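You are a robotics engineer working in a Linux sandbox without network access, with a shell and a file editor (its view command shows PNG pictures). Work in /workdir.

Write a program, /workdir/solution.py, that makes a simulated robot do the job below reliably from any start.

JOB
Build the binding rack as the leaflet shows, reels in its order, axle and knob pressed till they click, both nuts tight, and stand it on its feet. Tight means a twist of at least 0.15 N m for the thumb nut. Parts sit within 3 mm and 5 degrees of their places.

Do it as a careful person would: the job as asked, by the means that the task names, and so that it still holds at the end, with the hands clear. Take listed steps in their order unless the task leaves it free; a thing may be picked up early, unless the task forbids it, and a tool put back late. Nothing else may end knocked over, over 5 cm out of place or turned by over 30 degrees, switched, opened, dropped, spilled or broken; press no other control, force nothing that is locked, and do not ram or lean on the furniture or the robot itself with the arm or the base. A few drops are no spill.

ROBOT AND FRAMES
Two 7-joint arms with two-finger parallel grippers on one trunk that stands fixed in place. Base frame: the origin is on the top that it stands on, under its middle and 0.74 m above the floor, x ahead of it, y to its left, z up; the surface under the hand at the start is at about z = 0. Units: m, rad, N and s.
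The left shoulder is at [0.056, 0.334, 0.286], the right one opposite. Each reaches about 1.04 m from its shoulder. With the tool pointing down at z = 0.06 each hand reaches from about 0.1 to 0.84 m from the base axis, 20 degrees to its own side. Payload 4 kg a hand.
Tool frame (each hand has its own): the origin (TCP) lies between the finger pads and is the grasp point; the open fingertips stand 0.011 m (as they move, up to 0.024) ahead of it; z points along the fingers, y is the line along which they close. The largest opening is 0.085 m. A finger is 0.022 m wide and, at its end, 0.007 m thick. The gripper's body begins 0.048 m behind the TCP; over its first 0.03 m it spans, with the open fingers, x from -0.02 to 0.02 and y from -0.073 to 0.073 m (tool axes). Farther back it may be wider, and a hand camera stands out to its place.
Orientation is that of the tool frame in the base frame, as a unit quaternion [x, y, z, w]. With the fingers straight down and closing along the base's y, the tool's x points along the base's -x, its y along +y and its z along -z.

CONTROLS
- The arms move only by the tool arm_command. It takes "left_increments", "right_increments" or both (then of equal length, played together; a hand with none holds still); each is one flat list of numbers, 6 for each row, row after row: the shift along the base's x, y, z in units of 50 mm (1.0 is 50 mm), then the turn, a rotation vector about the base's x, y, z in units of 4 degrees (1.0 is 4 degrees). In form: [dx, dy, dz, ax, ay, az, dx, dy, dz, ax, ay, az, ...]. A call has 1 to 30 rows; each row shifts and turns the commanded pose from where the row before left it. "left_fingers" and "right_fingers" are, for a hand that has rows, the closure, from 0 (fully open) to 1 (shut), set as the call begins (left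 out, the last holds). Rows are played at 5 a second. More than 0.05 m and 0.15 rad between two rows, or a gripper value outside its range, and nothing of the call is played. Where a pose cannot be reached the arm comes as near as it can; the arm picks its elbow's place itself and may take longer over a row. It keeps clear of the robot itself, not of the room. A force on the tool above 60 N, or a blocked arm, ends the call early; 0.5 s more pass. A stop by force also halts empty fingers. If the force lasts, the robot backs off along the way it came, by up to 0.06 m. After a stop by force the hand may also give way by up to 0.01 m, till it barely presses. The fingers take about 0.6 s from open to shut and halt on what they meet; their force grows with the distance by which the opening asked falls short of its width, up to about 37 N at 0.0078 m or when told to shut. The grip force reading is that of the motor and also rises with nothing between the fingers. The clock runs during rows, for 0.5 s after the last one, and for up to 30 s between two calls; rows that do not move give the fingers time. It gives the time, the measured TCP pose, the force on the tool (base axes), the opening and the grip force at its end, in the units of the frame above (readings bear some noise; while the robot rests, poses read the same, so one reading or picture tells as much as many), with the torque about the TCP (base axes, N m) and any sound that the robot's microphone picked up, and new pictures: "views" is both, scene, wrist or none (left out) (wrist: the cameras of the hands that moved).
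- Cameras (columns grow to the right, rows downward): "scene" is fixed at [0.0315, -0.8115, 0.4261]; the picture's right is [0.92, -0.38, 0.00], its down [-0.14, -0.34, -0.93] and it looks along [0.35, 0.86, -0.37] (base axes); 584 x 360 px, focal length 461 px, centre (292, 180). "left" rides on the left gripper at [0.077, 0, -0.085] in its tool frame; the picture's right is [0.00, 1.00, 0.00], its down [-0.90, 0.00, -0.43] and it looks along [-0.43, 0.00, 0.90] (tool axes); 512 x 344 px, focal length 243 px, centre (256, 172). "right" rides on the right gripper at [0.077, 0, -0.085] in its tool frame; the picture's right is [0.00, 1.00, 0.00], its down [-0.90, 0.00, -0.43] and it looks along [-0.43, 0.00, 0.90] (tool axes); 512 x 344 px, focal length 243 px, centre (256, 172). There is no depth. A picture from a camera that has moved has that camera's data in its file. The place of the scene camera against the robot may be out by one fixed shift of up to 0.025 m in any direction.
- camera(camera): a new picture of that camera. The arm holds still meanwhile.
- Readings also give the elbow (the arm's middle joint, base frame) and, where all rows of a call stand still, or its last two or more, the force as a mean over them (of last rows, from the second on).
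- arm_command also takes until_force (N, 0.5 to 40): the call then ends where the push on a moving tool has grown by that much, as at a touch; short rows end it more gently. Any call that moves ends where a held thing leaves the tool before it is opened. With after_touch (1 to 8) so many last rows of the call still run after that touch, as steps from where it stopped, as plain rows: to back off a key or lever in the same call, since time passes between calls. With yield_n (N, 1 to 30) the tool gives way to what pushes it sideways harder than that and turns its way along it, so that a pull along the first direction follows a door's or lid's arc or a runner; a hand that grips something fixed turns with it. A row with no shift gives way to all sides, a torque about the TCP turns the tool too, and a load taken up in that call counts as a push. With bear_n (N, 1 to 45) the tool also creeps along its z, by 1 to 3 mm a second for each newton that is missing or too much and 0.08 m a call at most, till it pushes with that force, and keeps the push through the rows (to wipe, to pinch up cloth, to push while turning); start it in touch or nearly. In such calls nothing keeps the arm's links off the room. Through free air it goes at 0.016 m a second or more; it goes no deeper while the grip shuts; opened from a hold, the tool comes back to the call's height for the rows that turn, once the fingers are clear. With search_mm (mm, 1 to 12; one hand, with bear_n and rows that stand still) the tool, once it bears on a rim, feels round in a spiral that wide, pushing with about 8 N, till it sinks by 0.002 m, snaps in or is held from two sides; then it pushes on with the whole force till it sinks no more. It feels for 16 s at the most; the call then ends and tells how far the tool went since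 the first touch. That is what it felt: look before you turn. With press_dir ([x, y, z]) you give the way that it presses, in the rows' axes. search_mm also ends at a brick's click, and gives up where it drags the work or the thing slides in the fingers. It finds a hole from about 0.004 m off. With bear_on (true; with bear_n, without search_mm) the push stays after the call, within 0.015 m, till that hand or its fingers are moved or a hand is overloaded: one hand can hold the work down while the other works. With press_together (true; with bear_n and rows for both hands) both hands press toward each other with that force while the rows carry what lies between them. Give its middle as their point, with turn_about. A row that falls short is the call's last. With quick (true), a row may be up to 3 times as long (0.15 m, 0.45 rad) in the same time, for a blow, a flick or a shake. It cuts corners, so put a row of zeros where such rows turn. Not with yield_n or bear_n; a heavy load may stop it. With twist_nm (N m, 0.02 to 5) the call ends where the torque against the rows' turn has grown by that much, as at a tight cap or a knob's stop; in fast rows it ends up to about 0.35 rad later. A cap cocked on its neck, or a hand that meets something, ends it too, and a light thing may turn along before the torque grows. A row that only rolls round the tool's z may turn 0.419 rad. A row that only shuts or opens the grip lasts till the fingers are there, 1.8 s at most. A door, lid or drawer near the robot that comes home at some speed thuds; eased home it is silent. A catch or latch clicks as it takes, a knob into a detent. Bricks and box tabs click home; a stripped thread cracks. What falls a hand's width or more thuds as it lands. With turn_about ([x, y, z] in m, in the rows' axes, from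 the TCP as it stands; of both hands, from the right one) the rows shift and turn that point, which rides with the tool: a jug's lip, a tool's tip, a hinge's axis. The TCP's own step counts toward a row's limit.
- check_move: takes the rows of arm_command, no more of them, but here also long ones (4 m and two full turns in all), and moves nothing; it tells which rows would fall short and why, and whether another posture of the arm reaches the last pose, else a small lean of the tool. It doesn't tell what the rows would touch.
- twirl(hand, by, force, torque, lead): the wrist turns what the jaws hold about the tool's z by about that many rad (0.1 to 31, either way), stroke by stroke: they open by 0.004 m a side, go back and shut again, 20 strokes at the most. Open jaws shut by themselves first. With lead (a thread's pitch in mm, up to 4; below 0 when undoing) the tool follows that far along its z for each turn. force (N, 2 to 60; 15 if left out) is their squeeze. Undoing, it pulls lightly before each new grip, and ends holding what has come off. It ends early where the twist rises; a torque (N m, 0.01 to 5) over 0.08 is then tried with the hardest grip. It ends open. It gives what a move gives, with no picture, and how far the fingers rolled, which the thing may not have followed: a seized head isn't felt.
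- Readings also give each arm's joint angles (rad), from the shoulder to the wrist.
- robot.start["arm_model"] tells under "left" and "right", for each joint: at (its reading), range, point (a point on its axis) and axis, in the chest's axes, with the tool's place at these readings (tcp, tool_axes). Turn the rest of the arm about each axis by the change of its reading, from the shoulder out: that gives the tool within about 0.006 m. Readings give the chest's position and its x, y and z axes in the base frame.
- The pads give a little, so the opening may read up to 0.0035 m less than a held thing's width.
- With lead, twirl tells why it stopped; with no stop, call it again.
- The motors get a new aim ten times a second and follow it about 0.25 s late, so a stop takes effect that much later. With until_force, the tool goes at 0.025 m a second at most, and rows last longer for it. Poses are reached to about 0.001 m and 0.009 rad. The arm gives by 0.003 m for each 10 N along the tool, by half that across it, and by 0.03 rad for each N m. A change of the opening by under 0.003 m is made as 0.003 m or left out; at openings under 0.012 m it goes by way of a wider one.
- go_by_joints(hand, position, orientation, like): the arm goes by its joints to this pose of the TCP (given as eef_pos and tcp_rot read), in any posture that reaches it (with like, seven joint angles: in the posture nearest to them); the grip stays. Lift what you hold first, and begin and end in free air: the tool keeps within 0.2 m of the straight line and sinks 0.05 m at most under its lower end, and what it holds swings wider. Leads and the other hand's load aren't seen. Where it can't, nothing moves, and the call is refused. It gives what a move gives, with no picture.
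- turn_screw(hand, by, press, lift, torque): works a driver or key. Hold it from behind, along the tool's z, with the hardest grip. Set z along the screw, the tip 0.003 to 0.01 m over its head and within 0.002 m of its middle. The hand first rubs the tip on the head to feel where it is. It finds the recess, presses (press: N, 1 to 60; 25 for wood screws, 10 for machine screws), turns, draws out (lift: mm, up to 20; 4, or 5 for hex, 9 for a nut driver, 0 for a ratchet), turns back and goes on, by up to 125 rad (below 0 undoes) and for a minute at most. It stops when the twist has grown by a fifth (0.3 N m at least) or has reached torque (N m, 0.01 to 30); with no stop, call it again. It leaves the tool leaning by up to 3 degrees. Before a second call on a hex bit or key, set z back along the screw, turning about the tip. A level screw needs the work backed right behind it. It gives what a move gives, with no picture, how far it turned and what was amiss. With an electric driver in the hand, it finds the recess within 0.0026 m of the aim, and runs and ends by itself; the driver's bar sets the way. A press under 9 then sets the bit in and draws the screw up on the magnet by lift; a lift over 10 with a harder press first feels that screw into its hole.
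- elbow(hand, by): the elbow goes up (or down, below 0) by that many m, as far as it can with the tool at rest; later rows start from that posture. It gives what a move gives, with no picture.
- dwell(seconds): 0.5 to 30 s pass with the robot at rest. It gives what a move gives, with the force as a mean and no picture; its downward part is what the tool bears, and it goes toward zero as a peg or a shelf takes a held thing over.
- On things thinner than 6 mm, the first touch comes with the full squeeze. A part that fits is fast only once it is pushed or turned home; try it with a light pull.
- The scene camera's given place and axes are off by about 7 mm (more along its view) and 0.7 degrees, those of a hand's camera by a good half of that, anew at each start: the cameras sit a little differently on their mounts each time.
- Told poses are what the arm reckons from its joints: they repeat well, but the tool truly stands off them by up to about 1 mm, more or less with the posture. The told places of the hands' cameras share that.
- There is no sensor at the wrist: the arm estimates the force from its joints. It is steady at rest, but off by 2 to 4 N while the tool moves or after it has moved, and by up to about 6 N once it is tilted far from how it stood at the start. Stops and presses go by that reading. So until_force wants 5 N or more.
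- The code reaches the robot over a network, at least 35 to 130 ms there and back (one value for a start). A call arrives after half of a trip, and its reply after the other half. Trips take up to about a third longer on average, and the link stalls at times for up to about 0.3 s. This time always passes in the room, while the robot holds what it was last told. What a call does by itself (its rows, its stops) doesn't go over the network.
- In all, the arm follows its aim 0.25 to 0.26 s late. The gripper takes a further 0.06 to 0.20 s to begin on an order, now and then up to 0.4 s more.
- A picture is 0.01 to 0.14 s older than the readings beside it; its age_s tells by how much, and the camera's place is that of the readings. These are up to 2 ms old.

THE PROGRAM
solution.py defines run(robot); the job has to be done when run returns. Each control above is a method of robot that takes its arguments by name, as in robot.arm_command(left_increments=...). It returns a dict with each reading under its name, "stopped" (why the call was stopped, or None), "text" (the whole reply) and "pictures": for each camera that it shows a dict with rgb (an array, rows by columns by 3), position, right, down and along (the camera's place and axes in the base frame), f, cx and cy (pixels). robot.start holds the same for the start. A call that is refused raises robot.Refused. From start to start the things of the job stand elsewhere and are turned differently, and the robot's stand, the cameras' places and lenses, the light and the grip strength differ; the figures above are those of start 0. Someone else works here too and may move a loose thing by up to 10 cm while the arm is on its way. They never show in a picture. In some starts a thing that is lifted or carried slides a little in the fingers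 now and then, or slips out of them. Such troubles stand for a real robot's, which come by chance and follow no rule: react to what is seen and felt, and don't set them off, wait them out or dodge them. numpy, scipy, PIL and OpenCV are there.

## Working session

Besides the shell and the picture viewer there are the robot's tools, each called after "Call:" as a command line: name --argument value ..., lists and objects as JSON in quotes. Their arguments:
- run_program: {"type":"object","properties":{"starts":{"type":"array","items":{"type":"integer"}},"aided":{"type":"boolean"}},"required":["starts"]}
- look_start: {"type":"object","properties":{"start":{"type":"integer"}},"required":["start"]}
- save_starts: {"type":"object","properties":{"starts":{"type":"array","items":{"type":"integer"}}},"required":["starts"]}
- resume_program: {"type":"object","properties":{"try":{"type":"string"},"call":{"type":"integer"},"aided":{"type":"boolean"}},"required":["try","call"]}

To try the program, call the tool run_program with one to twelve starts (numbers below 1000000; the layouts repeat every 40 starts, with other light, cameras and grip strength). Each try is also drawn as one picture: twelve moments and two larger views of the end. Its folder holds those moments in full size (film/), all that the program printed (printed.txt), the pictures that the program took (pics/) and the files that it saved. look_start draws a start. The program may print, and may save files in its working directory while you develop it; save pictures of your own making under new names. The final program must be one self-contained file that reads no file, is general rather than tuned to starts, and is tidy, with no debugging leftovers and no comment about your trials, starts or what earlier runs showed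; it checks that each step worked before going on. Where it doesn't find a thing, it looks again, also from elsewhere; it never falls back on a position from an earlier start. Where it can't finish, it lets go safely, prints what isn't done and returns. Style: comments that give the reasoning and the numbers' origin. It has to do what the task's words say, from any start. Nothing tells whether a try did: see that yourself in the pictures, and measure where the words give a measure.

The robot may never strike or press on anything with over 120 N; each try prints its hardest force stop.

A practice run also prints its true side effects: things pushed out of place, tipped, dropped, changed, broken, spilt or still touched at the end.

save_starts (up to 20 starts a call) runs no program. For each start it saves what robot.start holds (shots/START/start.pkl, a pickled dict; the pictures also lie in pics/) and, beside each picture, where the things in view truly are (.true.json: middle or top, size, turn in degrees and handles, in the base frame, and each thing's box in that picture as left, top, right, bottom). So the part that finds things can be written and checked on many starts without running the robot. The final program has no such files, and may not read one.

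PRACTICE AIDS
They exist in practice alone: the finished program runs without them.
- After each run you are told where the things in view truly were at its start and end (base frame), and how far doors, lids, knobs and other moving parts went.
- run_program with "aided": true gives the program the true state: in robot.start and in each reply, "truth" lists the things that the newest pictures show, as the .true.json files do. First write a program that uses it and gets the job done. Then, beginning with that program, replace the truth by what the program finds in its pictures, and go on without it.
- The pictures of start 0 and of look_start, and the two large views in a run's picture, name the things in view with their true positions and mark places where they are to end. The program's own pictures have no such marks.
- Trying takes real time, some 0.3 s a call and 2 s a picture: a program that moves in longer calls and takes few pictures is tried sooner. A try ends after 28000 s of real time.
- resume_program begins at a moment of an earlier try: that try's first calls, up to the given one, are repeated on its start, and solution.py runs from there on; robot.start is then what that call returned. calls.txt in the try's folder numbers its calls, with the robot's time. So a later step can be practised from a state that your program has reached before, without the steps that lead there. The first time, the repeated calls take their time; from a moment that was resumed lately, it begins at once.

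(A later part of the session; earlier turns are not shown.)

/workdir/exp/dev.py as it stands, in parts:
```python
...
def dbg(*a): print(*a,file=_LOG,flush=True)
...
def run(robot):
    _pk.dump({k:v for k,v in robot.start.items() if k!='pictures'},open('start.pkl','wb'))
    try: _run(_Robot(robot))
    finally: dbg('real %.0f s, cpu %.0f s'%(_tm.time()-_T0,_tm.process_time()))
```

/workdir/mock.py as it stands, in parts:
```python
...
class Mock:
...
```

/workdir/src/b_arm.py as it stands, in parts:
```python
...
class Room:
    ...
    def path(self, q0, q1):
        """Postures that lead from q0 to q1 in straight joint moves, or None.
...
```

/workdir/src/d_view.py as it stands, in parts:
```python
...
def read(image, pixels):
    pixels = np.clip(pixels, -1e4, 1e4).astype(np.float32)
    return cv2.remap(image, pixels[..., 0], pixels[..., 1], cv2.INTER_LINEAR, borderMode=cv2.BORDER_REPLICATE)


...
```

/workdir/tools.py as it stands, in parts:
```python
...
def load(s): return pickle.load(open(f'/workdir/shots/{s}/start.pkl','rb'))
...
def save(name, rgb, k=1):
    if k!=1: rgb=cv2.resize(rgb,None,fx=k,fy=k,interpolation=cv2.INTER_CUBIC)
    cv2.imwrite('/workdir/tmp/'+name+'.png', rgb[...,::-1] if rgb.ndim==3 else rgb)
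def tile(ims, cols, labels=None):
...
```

```bash
cd /workdir && cat src/d_view.py src/e_motion.py
```

```text
# ------------------------------------------------------------------------------- pictures
class View:
    """One picture, with the camera's true pose and what hides parts of it.

    mount is this camera's error on its mount (shift and turn in its own axes). It is shared
    between the camera's views, so calibrating it corrects them all.
    """

    def __init__(self, picture, mount, tool, opening, robot_parts):
        self.rgb = picture['rgb']
        self.smooth = cv2.GaussianBlur(self.rgb.astype(np.float32), (0, 0), 0.7)
        axes = np.array([picture['right'], picture['down'], picture['along']]).T
        self.told = Pose(picture['position'], Rotation.from_matrix(axes).as_matrix())
        self.f, self.centre = picture['f'], np.array([picture['cx'], picture['cy']]) - 0.5
        self.mount, self.tool, self.opening, self.robot_parts = mount, tool, opening, robot_parts

    @property
    def camera(self):
        return self.told @ Pose(self.mount[:3], from_rotvec(self.mount[3:]))

    def project(self, points):
        local = self.camera.local(points)
        return self.centre + self.f * local[..., :2] / np.maximum(local[..., 2:], 1e-3)

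    def at_height(self, pixels, z):
        """Where the rays through these pixels meet a level plane."""
        camera, pixels = self.camera, np.asarray(pixels, float)
        rays = np.concatenate([(pixels - self.centre) / self.f, np.ones_like(pixels[..., :1])], -1) @ camera.R.T
        return camera.p + rays * (z - camera.p[2]) / np.minimum(rays[..., 2:], -1e-3)

    def sample(self, points, image=None):
        """Colours at a two-dimensional array of points."""
        return read(self.smooth if image is None else image, self.project(points))

    def sees(self, points, blockers=None, border=3):
        """Which points are in the picture and not behind the fingers, the robot or blockers."""
        shape, points = np.shape(points)[:-1], np.reshape(points, (-1, 3))
        pixels, eye = self.project(points), self.camera.p
        seen = ((pixels > border) & (pixels < np.array(self.rgb.shape[1::-1]) - 1 - border)).all(1)
        inside = np.flatnonzero(seen)
        start = self.tool.local(eye)
        span = self.tool.local(points[inside]) - start
        span[np.abs(span) < 1e-9] = 1e-9
        for pose, half in hand_boxes(self.opening)[:5]:
            a, b = (pose.p - half - 0.0015 - start) / span, (pose.p + half + 0.0015 - start) / span
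            enter, leave = np.minimum(a, b).max(1), np.maximum(a, b).min(1)
            seen[inside[(enter < leave) & (enter < 1) & (leave > 0)]] = False
        spheres = self.robot_parts if blockers is None else np.vstack([self.robot_parts, blockers])
        rays, to_spheres = (points[inside] - eye).astype(np.float32), (spheres[:, :3] - eye).astype(np.float32)
        lengths = np.linalg.norm(rays, axis=1, keepdims=True)
        along = rays / lengths @ to_spheres.T
        limit = np.sqrt(np.maximum((to_spheres ** 2).sum(1) - spheres[:, 3] ** 2, 0)).astype(np.float32)
        seen[inside[((along > limit) & (along < lengths)).any(1)]] = False
        return seen.reshape(shape)


def read(image, pixels):
    pixels = np.clip(pixels, -1e4, 1e4).astype(np.float32)
    return cv2.remap(image, pixels[..., 0], pixels[..., 1], cv2.INTER_LINEAR, borderMode=cv2.BORDER_REPLICATE)


def plane_grid(xs, ys, z=0.0):
    """Points of a level grid: x along the rows' index, y along the columns'."""
    return np.stack([*np.meshgrid(xs, ys, indexing='ij'), np.full((len(xs), len(ys)), z)], -1)


def hsv(colours):
    """Hue in degrees (red lies at 0, from -60 up), saturation and brightness."""
    colours = np.asarray(colours, np.float32)
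    h, s, v = cv2.cvtColor(colours.reshape(-1, 1, 3), cv2.COLOR_RGB2HSV).reshape(-1, 3).T
    return (a.reshape(colours.shape[:-1]) for a in (np.where(h > 315, h - 360, h), s, v))


def find_corner(views):
    """x of the wall ahead and y of the wall on the left (None where not seen).

    Both run along the base's axes, and show as lines where grey bench meets brown panelling.
    """
    cell = 0.005
    xs, ys = np.arange(-0.1, 0.9, cell), np.arange(-0.7, 0.95, cell)
    grid, votes = plane_grid(xs, ys), [np.zeros(len(xs)), np.zeros(len(ys))]
    for view in views:
        hue, saturation, bright = hsv(view.sample(grid))
        seen = view.sees(grid)
        bench = seen & (saturation < 0.35) & (bright > 30)
        wall = seen & (saturation > 0.55) & (hue > 5) & (hue < 42)
        for axis in (0, 1):
            edge = np.all([np.roll(bench, k, axis) for k in (1, 3, 6)]
                          + [np.roll(wall, -k, axis) for k in (1, 3, 6, 15)], axis=0)
            votes[axis] += edge.sum(1 - axis)
    corner = []
    for values, count, least in zip((xs, ys), votes, (0.6, 0.36)):
        count = np.convolve(count * (values > least) * (values < values[-16]), [1, 1, 1], 'same')
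        corner.append(values[count.argmax()] if count.max() > 20 else None)
    return corner


# ------------------------------------------------------------------------ moving the hands
class Slipped(Trouble):
    """The held thing has left the fingers."""


class Way:
    """A planned run of one hand through some poses, with its posture at the first."""

    def __init__(self, cost, hand, poses, q, tag):
        self.cost, self.hand, self.poses, self.q, self.tag = cost, hand, poses, q, tag


class Hands:
    """The robot's controls, with planning against what is known of the bench."""

    def __init__(self, robot):
        self.robot, self.reading = robot, robot.start
        self.arms = {hand: Arm(robot.start, hand) for hand in HANDS}
        self.mounts = {hand: np.zeros(6) for hand in HANDS + ('scene',)}
        self.held = dict.fromkeys(HANDS)         # the thing in each hand
        self.hold = dict.fromkeys(HANDS)         # and its pose in the tool frame
        self.things = []
        self.heard = []
        # Until they are seen, the walls count as just clear of the arms, and all up to the
        # top of the axle as solid.
        reach = np.vstack([self.body(hand) for hand in HANDS])
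        self.corner = (reach[:, :2] + reach[:, 3:]).max(0).clip(min=(0.64, 0.39))
        self.floor = 0.23

    # ---- state
    def pose(self, hand):
        return Pose(self.reading[hand + '_eef_pos'],
                    Rotation.from_quat(self.reading[hand + '_tcp_rot']).as_matrix())

    def joints(self, hand):
        return np.array(self.reading[hand + '_joint angles'])

    def opening(self, hand):
        return self.reading[hand + '_gripper_width']

    def force(self, hand):
        return np.array(self.reading[hand + '_ft_force'])

    def body(self, hand):
        return self.arms[hand].body(self.joints(hand), self.opening(hand))

    def call(self, control, **arguments):
        self.reading = getattr(self.robot, control)(**arguments)
        self.heard += [text[6:].strip() for text in self.reading['text'].splitlines()
                       if text.startswith('heard:')]
        for hand, thing in self.held.items():
            if thing is not None:
                thing.pose = self.pose(hand) @ self.hold[hand]
        return self.reading['stopped']

    def look(self, hand):
        """A picture from this hand, once it has come to rest."""
        self.rest(hand)
        picture = self.robot.camera(camera=hand)['pictures'][hand]
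        return View(picture, self.mounts[hand], self.pose(hand), self.opening(hand),
                    np.vstack([MAST, self.arms[hand].column, self.body(other(hand))]))

    # ---- straight moves
    def rows(self, hand, rows, **options):
        """Play rows of (shift, rotation vector); gives the reason if the call was stopped."""
        rows = np.reshape(rows, (-1, 6)) / np.repeat([0.05, np.radians(4)], 3)
        for first in range(0, len(rows), 30):
            options[hand + '_increments'] = rows[first:first + 30].ravel().tolist()
            stopped = self.call('arm_command', **options)
            if stopped:
                return stopped
        return None

    def rest(self, hand, rows=1, **options):
        return self.rows(hand, np.zeros((rows, 6)), **options)

    def move(self, hand, goal, step=0.02, touch=None):
        """Go straight to a pose. With touch (N), stop at such a push and tell if there was one."""
        now = self.pose(hand)
        change = np.append(goal.p - now.p, to_rotvec(goal.R @ now.R.T))
        shift, spin = now.distance(goal)
        count = int(max(shift / step, spin / 0.08)) + 1
        # Shorter first and last rows keep the lagging arm on the line and let it settle.
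        shares = np.r_[0.5, np.ones(count - 1), 0.35, 0.15] / count
        stopped = self.rows(hand, np.outer(shares, change), **({'until_force': touch} if touch else {}))
        self.check_hold(hand)
        if stopped and not (touch and 'as much as was asked' in stopped):
            raise Trouble(f'the {hand} hand was {stopped}')
        if not stopped and not touch and self.pose(hand).distance(goal)[0] > 0.006:
            raise Trouble(f'the {hand} hand fell short of its goal')
        return bool(stopped)

    def settle(self, hand, goal):
        """Go to a pose, and take out what is left of the error."""
        for _ in range(3):
            self.move(hand, goal)
            shift, spin = self.pose(hand).distance(goal)
            if shift < 0.0005 and spin < 0.008:
                break

    def set_opening(self, hand, opening):
        if abs(self.opening(hand) - opening) > 0.002 or opening == 0:
            self.rest(hand, **{hand + '_fingers': float(np.clip(1 - opening / FULL_OPENING, 0, 1))})

    def check_hold(self, hand):
        thing = self.held[hand]
        if thing is not None and self.opening(hand) < min(thing.gripped - 0.003, 0.7 * thing.gripped):
            self.held[hand] = None
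            thing.lost = True
            raise Slipped(f'the {thing.name} slipped out of the {hand} hand')

    # ---- planning
    def room(self, hand, opening=None, without=(), load=None, others=None):
        """The obstacles for one arm. load is (thing, its pose in the tool frame)."""
        if load is None and self.held[hand] is not None:
            load = self.held[hand], self.hold[hand]
        carried = [load[0], *load[0].riders] if load else []
        things = [t.balls() for t in self.things if not t.lost and t not in without and t not in carried]
        others = self.body(other(hand)) if others is None else others
        return Room(self.arms[hand], np.vstack(things + [np.zeros((0, 4))]), np.vstack([MAST, others]),
                    self.corner, self.floor, self.opening(hand) if opening is None else opening,
                    load[0].boxes(load[1]) if load else ())

    def ways(self, hand, options, **room):
        """Plan options of (cost, poses, tag); gives each option's best Way, the best first."""
        ways = {}
        if options:
            for cost, k, q in self.room(hand, **room).postures([o[:2] for o in options], self.joints(hand)):
                ways.setdefault(k, Way(cost, hand, options[k][1], q, options[k][2]))
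        return list(ways.values())

    def travel(self, hand, q):
        """Go by the joints to a posture; False, with nothing moved, if no way is found."""
        arm = self.arms[hand]
        path = self.room(hand).path(self.joints(hand), q)
        if path is None:
            return False
        for node in path:
            for stage in self.stages(arm, self.joints(hand), node):
                _, _, p, R = arm.forward(stage)
                try:
                    stopped = self.call('go_by_joints', hand=hand, position=p.tolist(), like=stage.tolist(),
                                        orientation=Rotation.from_matrix(R).as_quat().tolist())
                except self.robot.Refused as refusal:
                    raise Trouble(f'the {hand} arm refused a move: {refusal}') from refusal
                self.check_hold(hand)
                if stopped:
                    raise Trouble(f'the {hand} arm was {stopped}')
        return True

    @classmethod
    def stages(cls, arm, q0, q1):
        """Split a joint move until it keeps well within what go_by_joints allows (0.2 m off
        the straight line, 0.05 m under its lower end), so that it has no cause for a detour."""
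        p = arm.forward(np.linspace(q0, q1, 11))[2]
        off = np.linalg.norm(p - np.linspace(p[0], p[-1], 11), axis=1).max()
        if off < 0.1 and p[:, 2].min() > min(p[0, 2], p[-1, 2]) - 0.025:
            return [q1]
        return cls.stages(arm, q0, (q0 + q1) / 2) + cls.stages(arm, (q0 + q1) / 2, q1)

    def reach(self, ways):
        """Go to the first pose of the best of these ways that a path leads to."""
        for way in ways[:6]:
            if self.travel(way.hand, way.q):
                return way
        raise Trouble('no free way was found for the arm')

    def view_options(self, target, distance, sides, leans=(0.0,)):
        """Poses that put a point in the middle of the picture; the first side is preferred."""
        options = []
        for side, lean in itertools.product(sides, leans):
            R = tool_axes(side, lean)
            pose = Pose(target - R @ (CAMERA_AT + distance * CAMERA_ALONG), R)
            options.append((abs(wrap(side - sides[0])) + 2 * abs(lean - leans[0]), [pose], None))
        return options


def other(hand):
    return HANDS[1 - HANDS.index(hand)]
```

```bash
cd /workdir && cat exp/dev.py exp/e6.py mock.py tools.py exp/cal.py
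```

```text
# ---- development harness
import pickle as _pk, time as _tm
np.set_printoptions(precision=4, suppress=True, linewidth=170)
_LOG=open('dev.txt','w'); _VIEWS=open('views.pkl','wb'); _N=[0]; _T0=_tm.time()
def dbg(*a): print(*a,file=_LOG,flush=True)
_call=Hands.call
def _call2(self,control,**k):
    _N[0]+=1
    try: st=_call(self,control,**k)
    except Exception as e: dbg(_N[0],'REFUSED',control,e); raise
    h=k.get('hand') or ('left' if 'left_increments' in k else 'right'); o=self.reading
    ex=[l[:150] for l in o['text'].split('\n') if not l.startswith(('left_','right_','chest','t:','left joints','right joints'))]
    n=len(k.get(h+'_increments',[]))//6
    if n==1 and len(k)==1 and not ex: return st
    dbg(' ',_N[0],'t%.0f'%o['t'],control[:5],h[0],n or '',{a:(round(b,2) if isinstance(b,float) else b) for a,b in k.items() if a not in('hand','position','orientation','like') and 'incr' not in a} or '',o[h+'_eef_pos'],'F',o[h+'_ft_force'],'w',o[h+'_gripper_width'],('dq %.2f'%np.abs(np.array(k['like'])-self.joints(h)).max()) if 'like' in k else '',ex or '')
    return st
Hands.call=_call2
_vinit=View.__init__
def _vinit2(self,picture,mount,tool,opening,parts):
    _vinit(self,picture,mount,tool,opening,parts)
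    import sys; f=sys._getframe(1); st=[]
    while f and len(st)<5: st.append(f.f_code.co_name); f=f.f_back
    hand=sys._getframe(1).f_locals.get('hand'); H=sys._getframe(1).f_locals.get('self')
    things=[(t.kind,t.name,t.pose.p,t.pose.R,t.lost) for t in getattr(H,'things',[])]
    self.n=_N[0]
    _pk.dump(dict(n=_N[0],hand=hand,stack=st,picture=picture,mount=mount.copy(),p=tool.p,R=tool.R,opening=opening,parts=parts,things=things,truth=getattr(H.robot,'_truth',None)),_VIEWS); _VIEWS.flush()
View.__init__=_vinit2
class _Robot:
    def __init__(s,r): s._r=r; s._truth=r.start.get('truth')
    def __getattr__(s,a): return getattr(s._r,a)
    def camera(s,**k):
        _N[0]+=1; o=s._r.camera(**k); s._truth=o.get('truth'); return o
    def check_move(s,**k):
        _N[0]+=1; return s._r.check_move(**k)
_run=run
def run(robot):
    _pk.dump({k:v for k,v in robot.start.items() if k!='pictures'},open('start.pkl','wb'))
    try: _run(_Robot(robot))
    finally: dbg('real %.0f s, cpu %.0f s'%(_tm.time()-_T0,_tm.process_time()))
SURVEY = [('right', (0.42, 0.10), -90, 10), ('right', (0.18, -0.15), 0, 0), ('right', (0.30, -0.45), 90, 0),
          ('right', (0.48, -0.25), -135, 0),
          ('left', (0.33, 0.0), 90, 0), ('left', (0.13, 0.22), 0, 0), ('left', (0.48, 0.36), -90, 0), ('left', (0.2, 0.5), -45, 0)]
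def run(robot):
    H=Hands(robot)
    views=[View(robot.start['pictures'][h],H.mounts[h],H.pose(h),H.opening(h),np.vstack([MAST,H.arms[h].column,H.body(other(h))])) for h in HANDS]
    dbg(H.corner,find_corner(views))
    def upd():
        c=find_corner(views); H.corner=np.array([a if a is not None else b for a,b in zip(c,H.corner)]); dbg('corner',c)
    upd()
    for hand,t,side,lean in SURVEY:
        t=np.array([t[0],min(t[1],H.corner[1]-0.12),0])
        o=[]
        for d in (0.52,0.58): o+=[(c+(d-0.52)*8,p,g) for c,p,g in H.view_options(t,d,np.radians(side+np.array([0,20,-20,40,-40,60,-60])),np.radians([lean,lean+15]))]
        t0=_tm.time(); w=H.ways(hand,o); dbg(hand,t,len(w),'%.2f'%(_tm.time()-t0),[(round(a.cost,2),a.q) for a in w[:1]])
        try: H.reach(w)
        except Trouble as e: print(e); continue
        views.append(H.look(hand)); upd()
    print(H.corner)
"""Kinematic stand-in for the robot, for dry runs of the planner."""
import sys, numpy as np, pickle, os
sys.path.insert(0,'/workdir')
from tools import load
from scipy.spatial.transform import Rotation
class Mock:
    class Refused(Exception): pass
    def __init__(s,S,n):
        s.S=S; s.start=load(n); s.arms={h:S.Arm(s.start,h) for h in S.HANDS}; s.o=dict(s.start); s.o['text']=''
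        s.q={h:np.array(s.start[h+'_joint angles']) for h in S.HANDS}
    def rd(s):
        s.o=dict(s.o)
        for h in s.q:
            _,_,p,R=s.arms[h].forward(s.q[h]); s.o[h+'_eef_pos']=list(p.round(4)); s.o[h+'_tcp_rot']=Rotation.from_matrix(R).as_quat(); s.o[h+'_joint angles']=s.q[h]
        return s.o
    def go_by_joints(s,hand,position,orientation,like):
        s.o['t']+=0.8+np.abs(s.q[hand]-like).max()/0.35; s.q[hand]=np.array(like); return s.rd()
    def arm_command(s,**k):
        for h in s.q:
            if h+'_fingers' in k: s.o[h+'_gripper_width']=0.085*(1-k[h+'_fingers'])
            _,_,p,R=s.arms[h].forward(s.q[h])
            for r in np.reshape(k.get(h+'_increments',[]),(-1,6)):
                p=p+r[:3]*0.05; R=Rotation.from_rotvec(r[3:]*np.radians(4)).as_matrix()@R; s.o['t']+=0.2
                s.q[h]=s.arms[h].follow(s.q[h][None],p[None],R[None])[0][0]
        return s.rd()
    def camera(s,camera): return {'pictures':s.start['pictures']}
import pickle, json, numpy as np, cv2, glob, os
def load(s): return pickle.load(open(f'/workdir/shots/{s}/start.pkl','rb'))
def truth(s): return json.load(open(f'/workdir/shots/{s}/pics/000_scene.true.json'))['things']
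def save(name, rgb, k=1):
    if k!=1: rgb=cv2.resize(rgb,None,fx=k,fy=k,interpolation=cv2.INTER_CUBIC)
    cv2.imwrite('/workdir/tmp/'+name+'.png', rgb[...,::-1] if rgb.ndim==3 else rgb)
def tile(ims, cols, labels=None):
    h=max(i.shape[0] for i in ims); w=max(i.shape[1] for i in ims)
    rows=(len(ims)+cols-1)//cols
    out=np.zeros((rows*h,cols*w,3),np.uint8)
    for n,i in enumerate(ims):
        if i.ndim==2: i=np.dstack([i]*3)
        i=i.copy()
        if labels: cv2.putText(i,str(labels[n]),(4,18),0,0.6,(255,255,0),2)
        out[n//cols*h:n//cols*h+i.shape[0], n%cols*w:n%cols*w+i.shape[1]]=i
    return out
def ray(p,u,v): return p['along']+p['right']*(u-p['cx'])/p['f']+p['down']*(v-p['cy'])/p['f']
def onz(p,u,v,z): r=ray(p,u,v); return p['position']+r*(z-p['position'][2])/r[2]
def proj(p,X):
    d=np.asarray(X)-p['position']; z=d@p['along']
    return np.stack([p['cx']+p['f']*(d@p['right'])/z,p['cy']+p['f']*(d@p['down'])/z],-1)
def plane(p,o,a,b,w,h,res,grid=0.01):
    U,V=np.meshgrid(np.arange(-w/2,w/2,res),np.arange(h/2,-h/2,-res))
    X=np.asarray(o)+U[...,None]*np.asarray(a)+V[...,None]*np.asarray(b)
    uv=proj(p,X).astype(np.float32)
    im=cv2.remap(p['rgb'],uv[...,0],uv[...,1],cv2.INTER_CUBIC)
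    if grid:
        ov=im.copy()
        for k in range(-30,31):
            c=(0,255,0) if k==0 else (0,255,255)
            x=int(round((k*grid+w/2)/res)); y=int(round((k*grid+h/2)/res))
            cv2.line(ov,(x,0),(x,im.shape[0]),c,1); cv2.line(ov,(0,y),(im.shape[1],y),c,1)
        im=cv2.addWeighted(im,0.75,ov,0.25,0)
    return im
import sys; sys.path.insert(0,'/workdir')
from tools import *
from scipy.optimize import least_squares
from scipy.ndimage import map_coordinates
from scipy.spatial.transform import Rotation as Rot
np.set_printoptions(precision=4,suppress=True,linewidth=150)
LL=pickle.load(open('runs/008_start0/log.pkl','rb'))
L={l['tag']:l for l in LL}
a=plane(L['mast2']['pic'],[0,0,0.15],[1,0,0],[0,0,1],0.3,0.36,0.0008,0.02)
b=plane(L['mast']['pic'],[0,0,0.09],[0,-1,0],[1,0,0],0.3,0.36,0.0008,0.02)
c=plane(L['leaflet side']['pic'],[0.64,-0.2,0.16],[1,0,0],[0,0,1],0.3,0.36,0.0008,0.02)
d=plane(load(8)['pictures']['scene'],[0,0,0.5],[1,0,0],[0,0,1],0.9,1.08,0.0024,0.1)
save('a',tile([a,b,c,d],4))
P=[l['pic'] for l in LL if l['tag']=='cal']
def pr(p,x,X):
    A=np.array([p['right'],p['down'],p['along']]); d=(X-p['position'])@A.T-x[:3]; d=d@Rot.from_rotvec(x[3:6]).as_matrix()
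    n=d[...,:2]/d[...,2:]; n=n*(1+x[7]*(n**2).sum(-1,keepdims=True))
    return n*p['f']*(1+x[6])+[p['cx']+x[8],p['cy']+x[9]]
T=[(np.array(t['centre'][:2]),0.028,0.03) for t in truth(0) if t['name']=='binding reel']+[(np.array(t['centre'][:2]),0.012,0.01) for t in truth(0) if 'spacer' in t['name']]
th=np.linspace(0,2*np.pi,40,endpoint=False); N=np.c_[np.cos(th),np.sin(th),0*th]
def measure(x,xy,reach):
    obs=[]
    for i,p in enumerate(P):
        im=cv2.GaussianBlur(p['rgb'].astype(np.float32),(0,0),0.7)
        for j,(c,r,h) in enumerate(T):
            c=np.r_[xy[j],0]; near=((p['position']-c-N*r)*N).sum(1)>0
            off=N*r+np.outer(~near,[0,0,h]); X=c+off
            u=pr(p,x,X); t=pr(p,x,X+np.cross([0,0,1],N)*1e-4)-u; n=np.c_[t[:,1],-t[:,0]]; n/=np.linalg.norm(n,axis=1)[:,None]
            if u.min()<8 or u[:,0].max()>504 or u[:,1].max()>336 or (u[:,1].max()>200 and (u[:,0].min()<190 or u[:,0].max()>325)): continue
            s=np.arange(-reach,reach+.01,0.25); S=u[:,None]+s[:,None]*n[:,None]
            v=cv2.remap(im,S[...,0].astype(np.float32),S[...,1].astype(np.float32),cv2.INTER_CUBIC)
            g=np.linalg.norm(v[:,4:]-v[:,:-4],axis=2); k=g.argmax(1)
            obs.append((i,j,off,u+s[k+2][:,None]*n,n))
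    return obs
def res(z,obs,free,x0):
    x=x0.copy(); x[free]=z[:len(free)]; xy=z[len(free):-2].reshape(-1,2)
    return np.concatenate([((pr(P[i],x,np.r_[xy[j],0]+off+N*z[-1-(j<4)])-m)*n).sum(1) for i,j,off,m,n in obs]+[(xy-np.array([t[0] for t in T])).ravel()*10])
for free in ([0,1,2,3,4,5],[0,1,2,3,4,5,6],[0,1,2,3,4,5,7],[0,1,2,3,4,5,6,7],list(range(10))):
    x0=np.zeros(10); x0[8:]=-0.5; x=x0.copy(); xy=np.array([t[0] for t in T]); z=np.r_[x[free],xy.ravel(),0,0]
    for reach in (8,5,3,2.5):
        obs=measure(x,xy,reach); r=least_squares(res,z,args=(obs,free,x0),loss='cauchy',f_scale=0.5); z=r.x; x[free]=z[:len(free)]; xy=z[len(free):-2].reshape(-1,2)
    print(len(obs),'cost %.1f'%r.cost,'mad %.3f'%np.median(abs(r.fun)),x,z[-2:]*1000); print(np.round((xy-np.array([t[0] for t in T]))*1000,1).ravel())
```

```bash
cd /workdir && python - <<'E'
s=open('exp/dev.py').read()
s=s.replace("truth=getattr(H.robot,'_truth',None))","truth=getattr(getattr(H,'robot',None),'_truth',None))")
open('exp/dev.py','w').write(s)
E
cat src/a_head.py src/b_arm.py src/d_view.py src/e_motion.py exp/e6.py exp/dev.py > solution.py
cd tmp/m && cat > dry.py <<'E'
import sys; sys.path.insert(0,'/workdir')
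import solution as S, mock
for n in map(int,sys.argv[1:]):
    S.dbg('=====',n); S.run(mock.Mock(S,n))
E
python dry.py 0 10; cat dev.txt | cut -c1-220
```

```text
[0.745 0.64 ]
[0.695  0.3979]
===== 0
[0.64   0.5323] [np.float64(0.7450000000000008), np.float64(0.6350000000000013)]
corner [np.float64(0.7450000000000008), np.float64(0.6350000000000013)]
right [0.42 0.1  0.  ] 20 0.01 [(np.float64(0.87), array([ 0.426 ,  0.201 ,  0.0014,  1.4992, -0.1624,  1.3712, -1.9692]))]
  1 t13 go_by r   [np.float64(0.42), np.float64(-0.1117), np.float64(0.3528)] F [0.0, 0.0, 0.0] w 0.0851 dq 0.00 ['']
  2 t14 arm_c r 1  [np.float64(0.42), np.float64(-0.1117), np.float64(0.3528)] F [0.0, 0.0, 0.0] w 0.0851  ['']
corner [np.float64(0.7450000000000008), np.float64(0.6350000000000013)]
right [ 0.18 -0.15  0.  ] 25 0.01 [(np.float64(0.27), array([ 0.5906,  0.019 ,  0.0023,  1.5926, -0.0001,  1.5299, -0.5887]))]
  4 t18 go_by r   [np.float64(0.3272), np.float64(-0.15), np.float64(0.3842)] F [0.0, 0.0, 0.0] w 0.0851 dq 0.00 ['']
  5 t19 arm_c r 1  [np.float64(0.3272), np.float64(-0.15), np.float64(0.3842)] F [0.0, 0.0, 0.0] w 0.0851  ['']
corner [np.float64(0.7500000000000008), np.float64(0.6350000000000013)]
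right [ 0.3  -0.45  0.  ] 26 0.01 [(np.float64(0.4), array([ 0.111 , -0.1741,  0.0033,  1.7658,  0.0006,  1.5498,  1.4626]))]
  7 t25 go_by r   [np.float64(0.3), np.float64(-0.3028), np.float64(0.3842)] F [0.0, 0.0, 0.0] w 0.0851 dq 0.00 ['']
  8 t25 arm_c r 1  [np.float64(0.3), np.float64(-0.3028), np.float64(0.3842)] F [0.0, 0.0, 0.0] w 0.0851  ['']
corner [np.float64(0.7500000000000008), np.float64(0.6350000000000013)]
right [ 0.48 -0.25  0.  ] 28 0.01 [(np.float64(0.89), array([ 1.5882,  0.1234,  1.8695,  1.6337, -0.118 ,  1.5446, -2.0701]))]
  10 t36 go_by r   [np.float64(0.3759), np.float64(-0.3541), np.float64(0.3842)] F [0.0, 0.0, 0.0] w 0.0851 dq 0.00 ['']
  11 t37 arm_c r 1  [np.float64(0.3759), np.float64(-0.3541), np.float64(0.3842)] F [0.0, 0.0, 0.0] w 0.0851  ['']
corner [np.float64(0.7500000000000008), np.float64(0.6350000000000013)]
left [0.33 0.   0.  ] 25 0.01 [(np.float64(0.96), array([-1.405 , -0.176 , -1.7288,  1.5565, -0.1737,  1.5572, -1.8941]))]
  13 t50 go_by l   [np.float64(0.33), np.float64(0.1472), np.float64(0.3842)] F [0.0, 0.0, 0.0] w 0.0851 dq 0.00 ['']
  14 t50 arm_c l 1  [np.float64(0.33), np.float64(0.1472), np.float64(0.3842)] F [0.0, 0.0, 0.0] w 0.0851  ['']
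corner [np.float64(0.7500000000000008), np.float64(0.6400000000000012)]
left [0.13 0.22 0.  ] 28 0.01 [(np.float64(0.44), array([ 0.4674, -0.1686,  0.0031,  1.7615,  0.0005,  1.5485, -0.4638]))]
  16 t56 go_by l   [np.float64(0.2772), np.float64(0.22), np.float64(0.3842)] F [0.0, 0.0, 0.0] w 0.0851 dq 0.00 ['']
  17 t57 arm_c l 1  [np.float64(0.2772), np.float64(0.22), np.float64(0.3842)] F [0.0, 0.0, 0.0] w 0.0851  ['']
corner [np.float64(0.7450000000000008), np.float64(0.6400000000000012)]
left [0.48 0.36 0.  ] 21 0.01 [(np.float64(0.35), array([ 0.2698,  0.2939,  0.0006,  1.2606, -0.0002,  1.5868,  1.302 ]))]
  19 t62 go_by l   [np.float64(0.48), np.float64(0.2128), np.float64(0.3842)] F [0.0, 0.0, 0.0] w 0.0851 dq 0.00 ['']
  20 t63 arm_c l 1  [np.float64(0.48), np.float64(0.2128), np.float64(0.3842)] F [0.0, 0.0, 0.0] w 0.0851  ['']
corner [np.float64(0.7450000000000008), np.float64(0.6400000000000012)]
left [0.2 0.5 0. ] 25 0.01 [(np.float64(0.13), array([-0.265 , -0.1462,  0.0028,  1.7437,  0.0004,  1.5438,  1.0537]))]
  22 t65 go_by l   [np.float64(0.3041), np.float64(0.3959), np.float64(0.3842)] F [0.0, 0.0, 0.0] w 0.0851 dq 0.00 ['']
  23 t65 arm_c l 1  [np.float64(0.3041), np.float64(0.3959), np.float64(0.3842)] F [0.0, 0.0, 0.0] w 0.0851  ['']
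corner [np.float64(0.7450000000000008), np.float64(0.6400000000000012)]
real 1 s, cpu 3 s
===== 10
[0.64   0.3979] [np.float64(0.6950000000000007), None]
corner [np.float64(0.6950000000000007), None]
right [0.42 0.1  0.  ] 19 0.01 [(np.float64(0.15), array([ 0.4264,  0.2011,  0.0014,  1.4992, -0.1624,  1.3713, -1.9697]))]
  25 t3 go_by r   [np.float64(0.42), np.float64(-0.1117), np.float64(0.3528)] F [0.0, 0.0, 0.0] w 0.0853 dq 0.00 ['']
  26 t3 arm_c r 1  [np.float64(0.42), np.float64(-0.1117), np.float64(0.3528)] F [0.0, 0.0, 0.0] w 0.0853  ['']
corner [np.float64(0.6950000000000007), None]
right [ 0.18 -0.15  0.  ] 22 0.01 [(np.float64(0.27), array([ 0.591 ,  0.0191,  0.0022,  1.5926, -0.0001,  1.53  , -0.5893]))]
  28 t7 go_by r   [np.float64(0.3272), np.float64(-0.15), np.float64(0.3842)] F [0.0, 0.0, 0.0] w 0.0853 dq 0.00 ['']
  29 t8 arm_c r 1  [np.float64(0.3272), np.float64(-0.15), np.float64(0.3842)] F [0.0, 0.0, 0.0] w 0.0853  ['']
corner [np.float64(0.6950000000000007), None]
right [ 0.3  -0.45  0.  ] 26 0.01 [(np.float64(0.4), array([ 0.1115, -0.1743,  0.0032,  1.766 ,  0.0005,  1.55  ,  1.462 ]))]
  31 t14 go_by r   [np.float64(0.3), np.float64(-0.3028), np.float64(0.3842)] F [0.0, 0.0, 0.0] w 0.0853 dq 0.00 ['']
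  32 t15 arm_c r 1  [np.float64(0.3), np.float64(-0.3028), np.float64(0.3842)] F [0.0, 0.0, 0.0] w 0.0853  ['']
corner [np.float64(0.6950000000000007), None]
right [ 0.48 -0.25  0.  ] 28 0.01 [(np.float64(0.89), array([ 1.589 ,  0.1245,  1.8713,  1.634 , -0.1191,  1.5449, -2.069 ]))]
  34 t25 go_by r   [np.float64(0.3759), np.float64(-0.3541), np.float64(0.3842)] F [0.0, 0.0, 0.0] w 0.0853 dq 0.00 ['']
  35 t26 arm_c r 1  [np.float64(0.3759), np.float64(-0.3541), np.float64(0.3842)] F [0.0, 0.0, 0.0] w 0.0853  ['']
corner [np.float64(0.6950000000000007), None]
left [0.33 0.   0.  ] 17 0.01 [(np.float64(1.0), array([-1.4045, -0.1752, -1.7284,  1.5566, -0.173 ,  1.5574, -1.8943]))]
  37 t38 go_by l   [np.float64(0.3803), np.float64(0.1383), np.float64(0.3842)] F [0.0, 0.0, 0.0] w 0.0853 dq 0.00 ['']
  38 t38 arm_c l 1  [np.float64(0.3803), np.float64(0.1383), np.float64(0.3842)] F [0.0, 0.0, 0.0] w 0.0853  ['']
corner [np.float64(0.6950000000000007), None]
left [0.13 0.22 0.  ] 18 0.01 [(np.float64(0.65), array([-0.7144, -0.2757, -0.8286,  1.7416, -0.2019,  1.5886, -0.0982]))]
  40 t43 go_by l   [np.float64(0.3716), np.float64(0.22), np.float64(0.333)] F [0.0, 0.0, 0.0] w 0.0853 dq 0.00 ['']
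  41 t43 arm_c l 1  [np.float64(0.3716), np.float64(0.22), np.float64(0.333)] F [0.0, 0.0, 0.0] w 0.0853  ['']
corner [np.float64(0.6950000000000007), None]
left [0.48   0.2779 0.    ] 18 0.01 [(np.float64(0.35), array([ 0.703 ,  0.3752,  0.4269,  1.1674, -0.1526,  1.6293,  1.2597]))]
  43 t48 go_by l   [np.float64(0.48), np.float64(0.1308), np.float64(0.3842)] F [0.0, 0.0, 0.0] w 0.0853 dq 0.00 ['']
  44 t48 arm_c l 1  [np.float64(0.48), np.float64(0.1308), np.float64(0.3842)] F [0.0, 0.0, 0.0] w 0.0853  ['']
corner [np.float64(0.6950000000000007), None]
left [0.2    0.2779 0.    ] 24 0.01 [(np.float64(0.59), array([-1.0226, -0.2297, -1.2478,  1.6418, -0.2175,  1.5738,  0.5681]))]
  46 t52 go_by l   [np.float64(0.3708), np.float64(0.1071), np.float64(0.333)] F [0.0, 0.0, 0.0] w 0.0853 dq 0.00 ['']
  47 t52 arm_c l 1  [np.float64(0.3708), np.float64(0.1071), np.float64(0.333)] F [0.0, 0.0, 0.0] w 0.0853  ['']
corner [np.float64(0.6950000000000007), None]
real 4 s, cpu 7 s
```

Call:
run_program --starts '[0,10]' --aided true

```text
start 0: the program ran to its end; ended at 71 s after 24 calls; force stops 0; side effects: none; picture: runs/009_start0/film.png
truly, at the start (base frame, m): rack frame middle [0.291, 0.066, 0.107], turned 92.0 degrees; spacer ring middle [0.42, -0.174, 0.005], turned 16.0 degrees; binding reel middle [0.168, -0.228, 0.015], turned 67.0 degrees; spacer ring middle [0.197, -0.053, 0.005], turned 90.0 degrees; binding reel middle [0.371, -0.259, 0.015], turned -16.0 degrees; spacer ring middle [0.431, -0.421, 0.005], turned 173.0 degrees; binding reel middle [0.155, -0.135, 0.015], turned 23.0 degrees; spacer ring middle [0.408, 0.02, 0.005], turned -145.0 degrees; binding reel middle [0.374, -0.071, 0.015], turned 26.0 degrees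; spacer ring middle [0.236, -0.292, 0.005], turned -77.0 degrees; rail sleeve middle [0.474, 0.337, 0.06], turned -89.0 degrees; rail sleeve middle [0.475, 0.287, 0.06], turned -89.0 degrees; rail sleeve middle [0.475, 0.237, 0.06], turned -89.0 degrees; rail sleeve middle [0.476, 0.187, 0.06], turned -89.0 degrees; end cheek middle [0.241, 0.253, 0.007], turned -74.0 degrees; reel axle middle [0.473, 0.39, 0.11], turned -89.0 degrees
truly, at the end (base frame, m): rack frame middle [0.291, 0.066, 0.107], turned 92.0 degrees; spacer ring middle [0.42, -0.174, 0.005], turned 16.0 degrees; binding reel middle [0.168, -0.228, 0.015], turned 67.0 degrees; spacer ring middle [0.197, -0.053, 0.005], turned 90.0 degrees; binding reel middle [0.371, -0.259, 0.015], turned -16.0 degrees; spacer ring middle [0.431, -0.421, 0.005], turned 173.0 degrees; binding reel middle [0.155, -0.135, 0.015], turned 23.0 degrees; spacer ring middle [0.408, 0.02, 0.005], turned -145.0 degrees; binding reel middle [0.374, -0.071, 0.015], turned 26.0 degrees; spacer ring middle [0.236, -0.292, 0.005], turned -77.0 degrees; rail sleeve middle [0.474, 0.337, 0.06], turned -89.0 degrees; rail sleeve middle [0.475, 0.287, 0.06], turned -89.0 degrees; rail sleeve middle [0.475, 0.237, 0.06], turned -89.0 degrees; rail sleeve middle [0.476, 0.187, 0.06], turned -89.0 degrees; end cheek middle [0.241, 0.253, 0.007], turned -74.0 degrees; reel axle middle [0.473, 0.39, 0.11], turned -89.0 degrees
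[0.745 0.64 ]

start 10: the program ran to its end; ended at 60 s after 25 calls; force stops 0; side effects: none; picture: runs/009_start10/film.png
truly, at the start (base frame, m): rack frame middle [0.196, -0.11, 0.107], turned 123.0 degrees; spacer ring middle [0.244, -0.238, 0.005], turned -74.0 degrees; binding reel middle [0.219, -0.415, 0.015], turned 129.0 degrees; spacer ring middle [0.319, -0.134, 0.005], turned 122.0 degrees; binding reel middle [0.466, -0.562, 0.015], turned -142.0 degrees; spacer ring middle [0.317, -0.294, 0.005], turned 143.0 degrees; binding reel middle [0.336, -0.502, 0.015], turned -161.0 degrees; spacer ring middle [0.345, -0.186, 0.005], turned -134.0 degrees; binding reel middle [0.214, -0.526, 0.015], turned -170.0 degrees; spacer ring middle [0.398, -0.264, 0.005], turned 29.0 degrees; rail sleeve middle [0.427, 0.21, 0.06], turned -110.0 degrees; rail sleeve middle [0.411, 0.163, 0.06], turned -110.0 degrees; rail sleeve middle [0.377, 0.069, 0.06], turned -110.0 degrees; end cheek middle [0.084, 0.174, 0.007], turned -74.0 degrees; reel axle middle [0.445, 0.26, 0.11], turned -110.0 degrees; thumb nut middle [0.523, 0.307, 0.007], turned 165.0 degrees
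truly, at the end (base frame, m): rack frame middle [0.196, -0.11, 0.107], turned 123.0 degrees; spacer ring middle [0.244, -0.238, 0.005], turned -74.0 degrees; binding reel middle [0.219, -0.415, 0.015], turned 129.0 degrees; spacer ring middle [0.319, -0.134, 0.005], turned 122.0 degrees; binding reel middle [0.466, -0.562, 0.015], turned -142.0 degrees; spacer ring middle [0.317, -0.294, 0.005], turned 143.0 degrees; binding reel middle [0.336, -0.502, 0.015], turned -161.0 degrees; spacer ring middle [0.345, -0.186, 0.005], turned -134.0 degrees; binding reel middle [0.214, -0.526, 0.015], turned -170.0 degrees; spacer ring middle [0.398, -0.264, 0.005], turned 29.0 degrees; rail sleeve middle [0.427, 0.21, 0.06], turned -110.0 degrees; rail sleeve middle [0.411, 0.163, 0.06], turned -110.0 degrees; rail sleeve middle [0.394, 0.116, 0.06], turned -110.0 degrees; rail sleeve middle [0.377, 0.069, 0.06], turned -110.0 degrees; end cheek middle [0.084, 0.174, 0.007], turned -74.0 degrees; reel axle middle [0.445, 0.26, 0.11], turned -110.0 degrees
[0.695 0.495]
```

```bash
cd /workdir; cat runs/009_start10/dev.txt | cut -c1-200; cat >> tools.py <<'E'
def dumps(path):
    out=[]
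    with open(path,'rb') as f:
        while True:
            try: out.append(pickle.load(f))
            except EOFError: return out
E
python - <<'E'
from tools import *
for s in (0,10):
    V=dumps(f'runs/009_start{s}/views.pkl')
    save(f's{s}',tile([v['picture']['rgb'] for v in V],3,[f"{i} {v['hand']}" for i,v in enumerate(V)]))
    print([len(v['truth'] or []) for v in V])
print(V[3]['truth'])
E
```

```text
[0.64   0.3979] [np.float64(0.6950000000000007), None]
corner [np.float64(0.6950000000000007), None]
right [0.42 0.1  0.  ] 19 0.01 [(np.float64(0.15), array([ 0.4264,  0.2011,  0.0014,  1.4992, -0.1624,  1.3713, -1.9697]))]
  1 t2 go_by r   [0.42, -0.1114, 0.3529] F [1.4, -1.4, -2.7] w 0.0853 dq 0.03 
corner [np.float64(0.6950000000000007), np.float64(0.4950000000000012)]
right [ 0.18 -0.15  0.  ] 22 0.01 [(np.float64(0.27), array([ 0.591 ,  0.0191,  0.0022,  1.5926, -0.0001,  1.53  , -0.5893]))]
  4 t8 go_by r   [0.3273, -0.1496, 0.3842] F [0.6, -0.5, -1.3] w 0.0853 dq 0.15 
corner [np.float64(0.6950000000000007), np.float64(0.4950000000000012)]
right [ 0.3  -0.45  0.  ] 26 0.01 [(np.float64(0.4), array([ 0.1115, -0.1743,  0.0032,  1.766 ,  0.0005,  1.55  ,  1.462 ]))]
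  7 t16 go_by r   [0.2994, -0.3024, 0.3839] F [1.5, 1.5, -0.5] w 0.0853 dq 0.01 
corner [np.float64(0.6950000000000007), np.float64(0.4950000000000012)]
right [ 0.48 -0.25  0.  ] 28 0.02 [(np.float64(0.89), array([ 1.589 ,  0.1245,  1.8713,  1.634 , -0.1191,  1.5449, -2.069 ]))]
  10 t27 go_by r   [0.3757, -0.3537, 0.3843] F [0.4, 0.1, -0.8] w 0.0853 dq 0.09 
corner [np.float64(0.6950000000000007), np.float64(0.4950000000000012)]
left [0.33 0.   0.  ] 24 0.01 [(np.float64(1.0), array([-1.4045, -0.1752, -1.7284,  1.5566, -0.173 ,  1.5574, -1.8943]))]
  13 t35 go_by l   [0.4353, 0.1589, 0.4448] F [-0.4, -0.3, -0.1] w 0.0853 dq 0.06 
  14 t42 go_by l   [0.3299, 0.1467, 0.3838] F [0.3, -0.4, -0.4] w 0.0853 dq 0.11 
corner [np.float64(0.6950000000000007), np.float64(0.4950000000000012)]
left [0.13 0.22 0.  ] 24 0.01 [(np.float64(0.43), array([ 0.4669, -0.169 ,  0.0032,  1.7617,  0.0006,  1.5489, -0.4633]))]
  17 t48 go_by l   [0.2766, 0.2202, 0.384] F [0.5, -0.8, 0.6] w 0.0853 dq 0.03 
corner [np.float64(0.6950000000000007), np.float64(0.4950000000000012)]
left [0.48 0.36 0.  ] 20 0.01 [(np.float64(0.35), array([ 0.2694,  0.2938,  0.0006,  1.2605, -0.0002,  1.5873,  1.3024]))]
  20 t55 go_by l   [0.4799, 0.213, 0.3843] F [0.5, -0.7, 0.0] w 0.0853 dq 0.05 
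corner [np.float64(0.6950000000000007), np.float64(0.4950000000000012)]
left [0.2   0.375 0.   ] 24 0.01 [(np.float64(0.16), array([ 0.2355, -0.1503,  0.0031,  1.747 ,  0.0005,  1.5449,  0.5533]))]
  23 t59 go_by l   [0.3036, 0.2708, 0.3841] F [0.8, -0.3, 0.6] w 0.0853 dq 0.02 
corner [np.float64(0.6950000000000007), np.float64(0.4950000000000012)]
real 40 s, cpu 2 s
[0, 0, 16, 16, 16, 16, 16, 16, 16, 16]
[0, 0, 16, 16, 16, 16, 16, 16, 16, 16]
[{'name': 'rack frame', 'centre': [0.196, -0.11, 0.107], 'size': [0.144, 0.118, 0.215], 'yaw': 123.0, 'tilt': 0, 'foot_top_z': [0.0, 0.215]}, {'name': 'spacer ring', 'centre': [0.244, -0.238, 0.005], 'size': [0.024, 0.024, 0.01], 'yaw': -74.0, 'tilt': 0, 'foot_top_z': [0.0, 0.01]}, {'name': 'binding reel', 'centre': [0.219, -0.415, 0.015], 'size': [0.056, 0.056, 0.03], 'yaw': 129.0, 'tilt': 0, 'foot_top_z': [0.0, 0.03]}, {'name': 'spacer ring', 'centre': [0.319, -0.134, 0.005], 'size': [0.024, 0.024, 0.01], 'yaw': 122.0, 'tilt': 0, 'foot_top_z': [0.0, 0.01]}, {'name': 'binding reel', 'centre': [0.466, -0.562, 0.015], 'size': [0.056, 0.056, 0.03], 'yaw': -142.0, 'tilt': 0, 'foot_top_z': [0.0, 0.03]}, {'name': 'spacer ring', 'centre': [0.317, -0.294, 0.005], 'size': [0.024, 0.024, 0.01], 'yaw': 143.0, 'tilt': 0, 'foot_top_z': [0.0, 0.01]}, {'name': 'binding reel', 'centre': [0.336, -0.502, 0.015], 'size': [0.056, 0.056, 0.03], 'yaw': -161.0, 'tilt': 0, 'foot_top_z': [0.0, 0.03]}, {'name': 'spacer ring', 'centre': [0.345, -0.186, 0.005], 'size': [0.024, 0.024, 0.01], 'yaw': -134.0, 'tilt': 0, 'foot_top_z': [0.0, 0.01]}, {'name': 'binding reel', 'centre': [0.214, -0.526, 0.015], 'size': [0.056, 0.056, 0.03], 'yaw': -170.0, 'tilt': 0, 'foot_top_z': [0.0, 0.03]}, {'name': 'spacer ring', 'centre': [0.398, -0.264, 0.005], 'size': [0.024, 0.024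, 0.01], 'yaw': 29.0, 'tilt': 0, 'foot_top_z': [0.0, 0.01]}, {'name': 'rail sleeve', 'centre': [0.427, 0.21, 0.06], 'size': [0.019, 0.019, 0.087], 'yaw': -110.0, 'tilt': 0, 'foot_top_z': [0.016, 0.103]}, {'name': 'rail sleeve', 'centre': [0.411, 0.163, 0.06], 'size': [0.019, 0.019, 0.087], 'yaw': -110.0, 'tilt': 0, 'foot_top_z': [0.016, 0.103]}, {'name': 'rail sleeve', 'centre': [0.394, 0.116, 0.06], 'size': [0.019, 0.019, 0.087], 'yaw': -110.0, 'tilt': 0, 'foot_top_z': [0.016, 0.103]}, {'name': 'rail sleeve', 'centre': [0.377, 0.069, 0.06], 'size': [0.019, 0.019, 0.087], 'yaw': -110.0, 'tilt': 0, 'foot_top_z': [0.016, 0.103]}, {'name': 'end cheek', 'centre': [0.084, 0.174, 0.007], 'size': [0.144, 0.118, 0.014], 'yaw': -74.0, 'tilt': 0, 'foot_top_z': [0.0, 0.014]}, {'name': 'reel axle', 'centre': [0.445, 0.26, 0.11], 'size': [0.018, 0.018, 0.213], 'yaw': -110.0, 'tilt': 0, 'foot_top_z': [0.004, 0.217]}]
```

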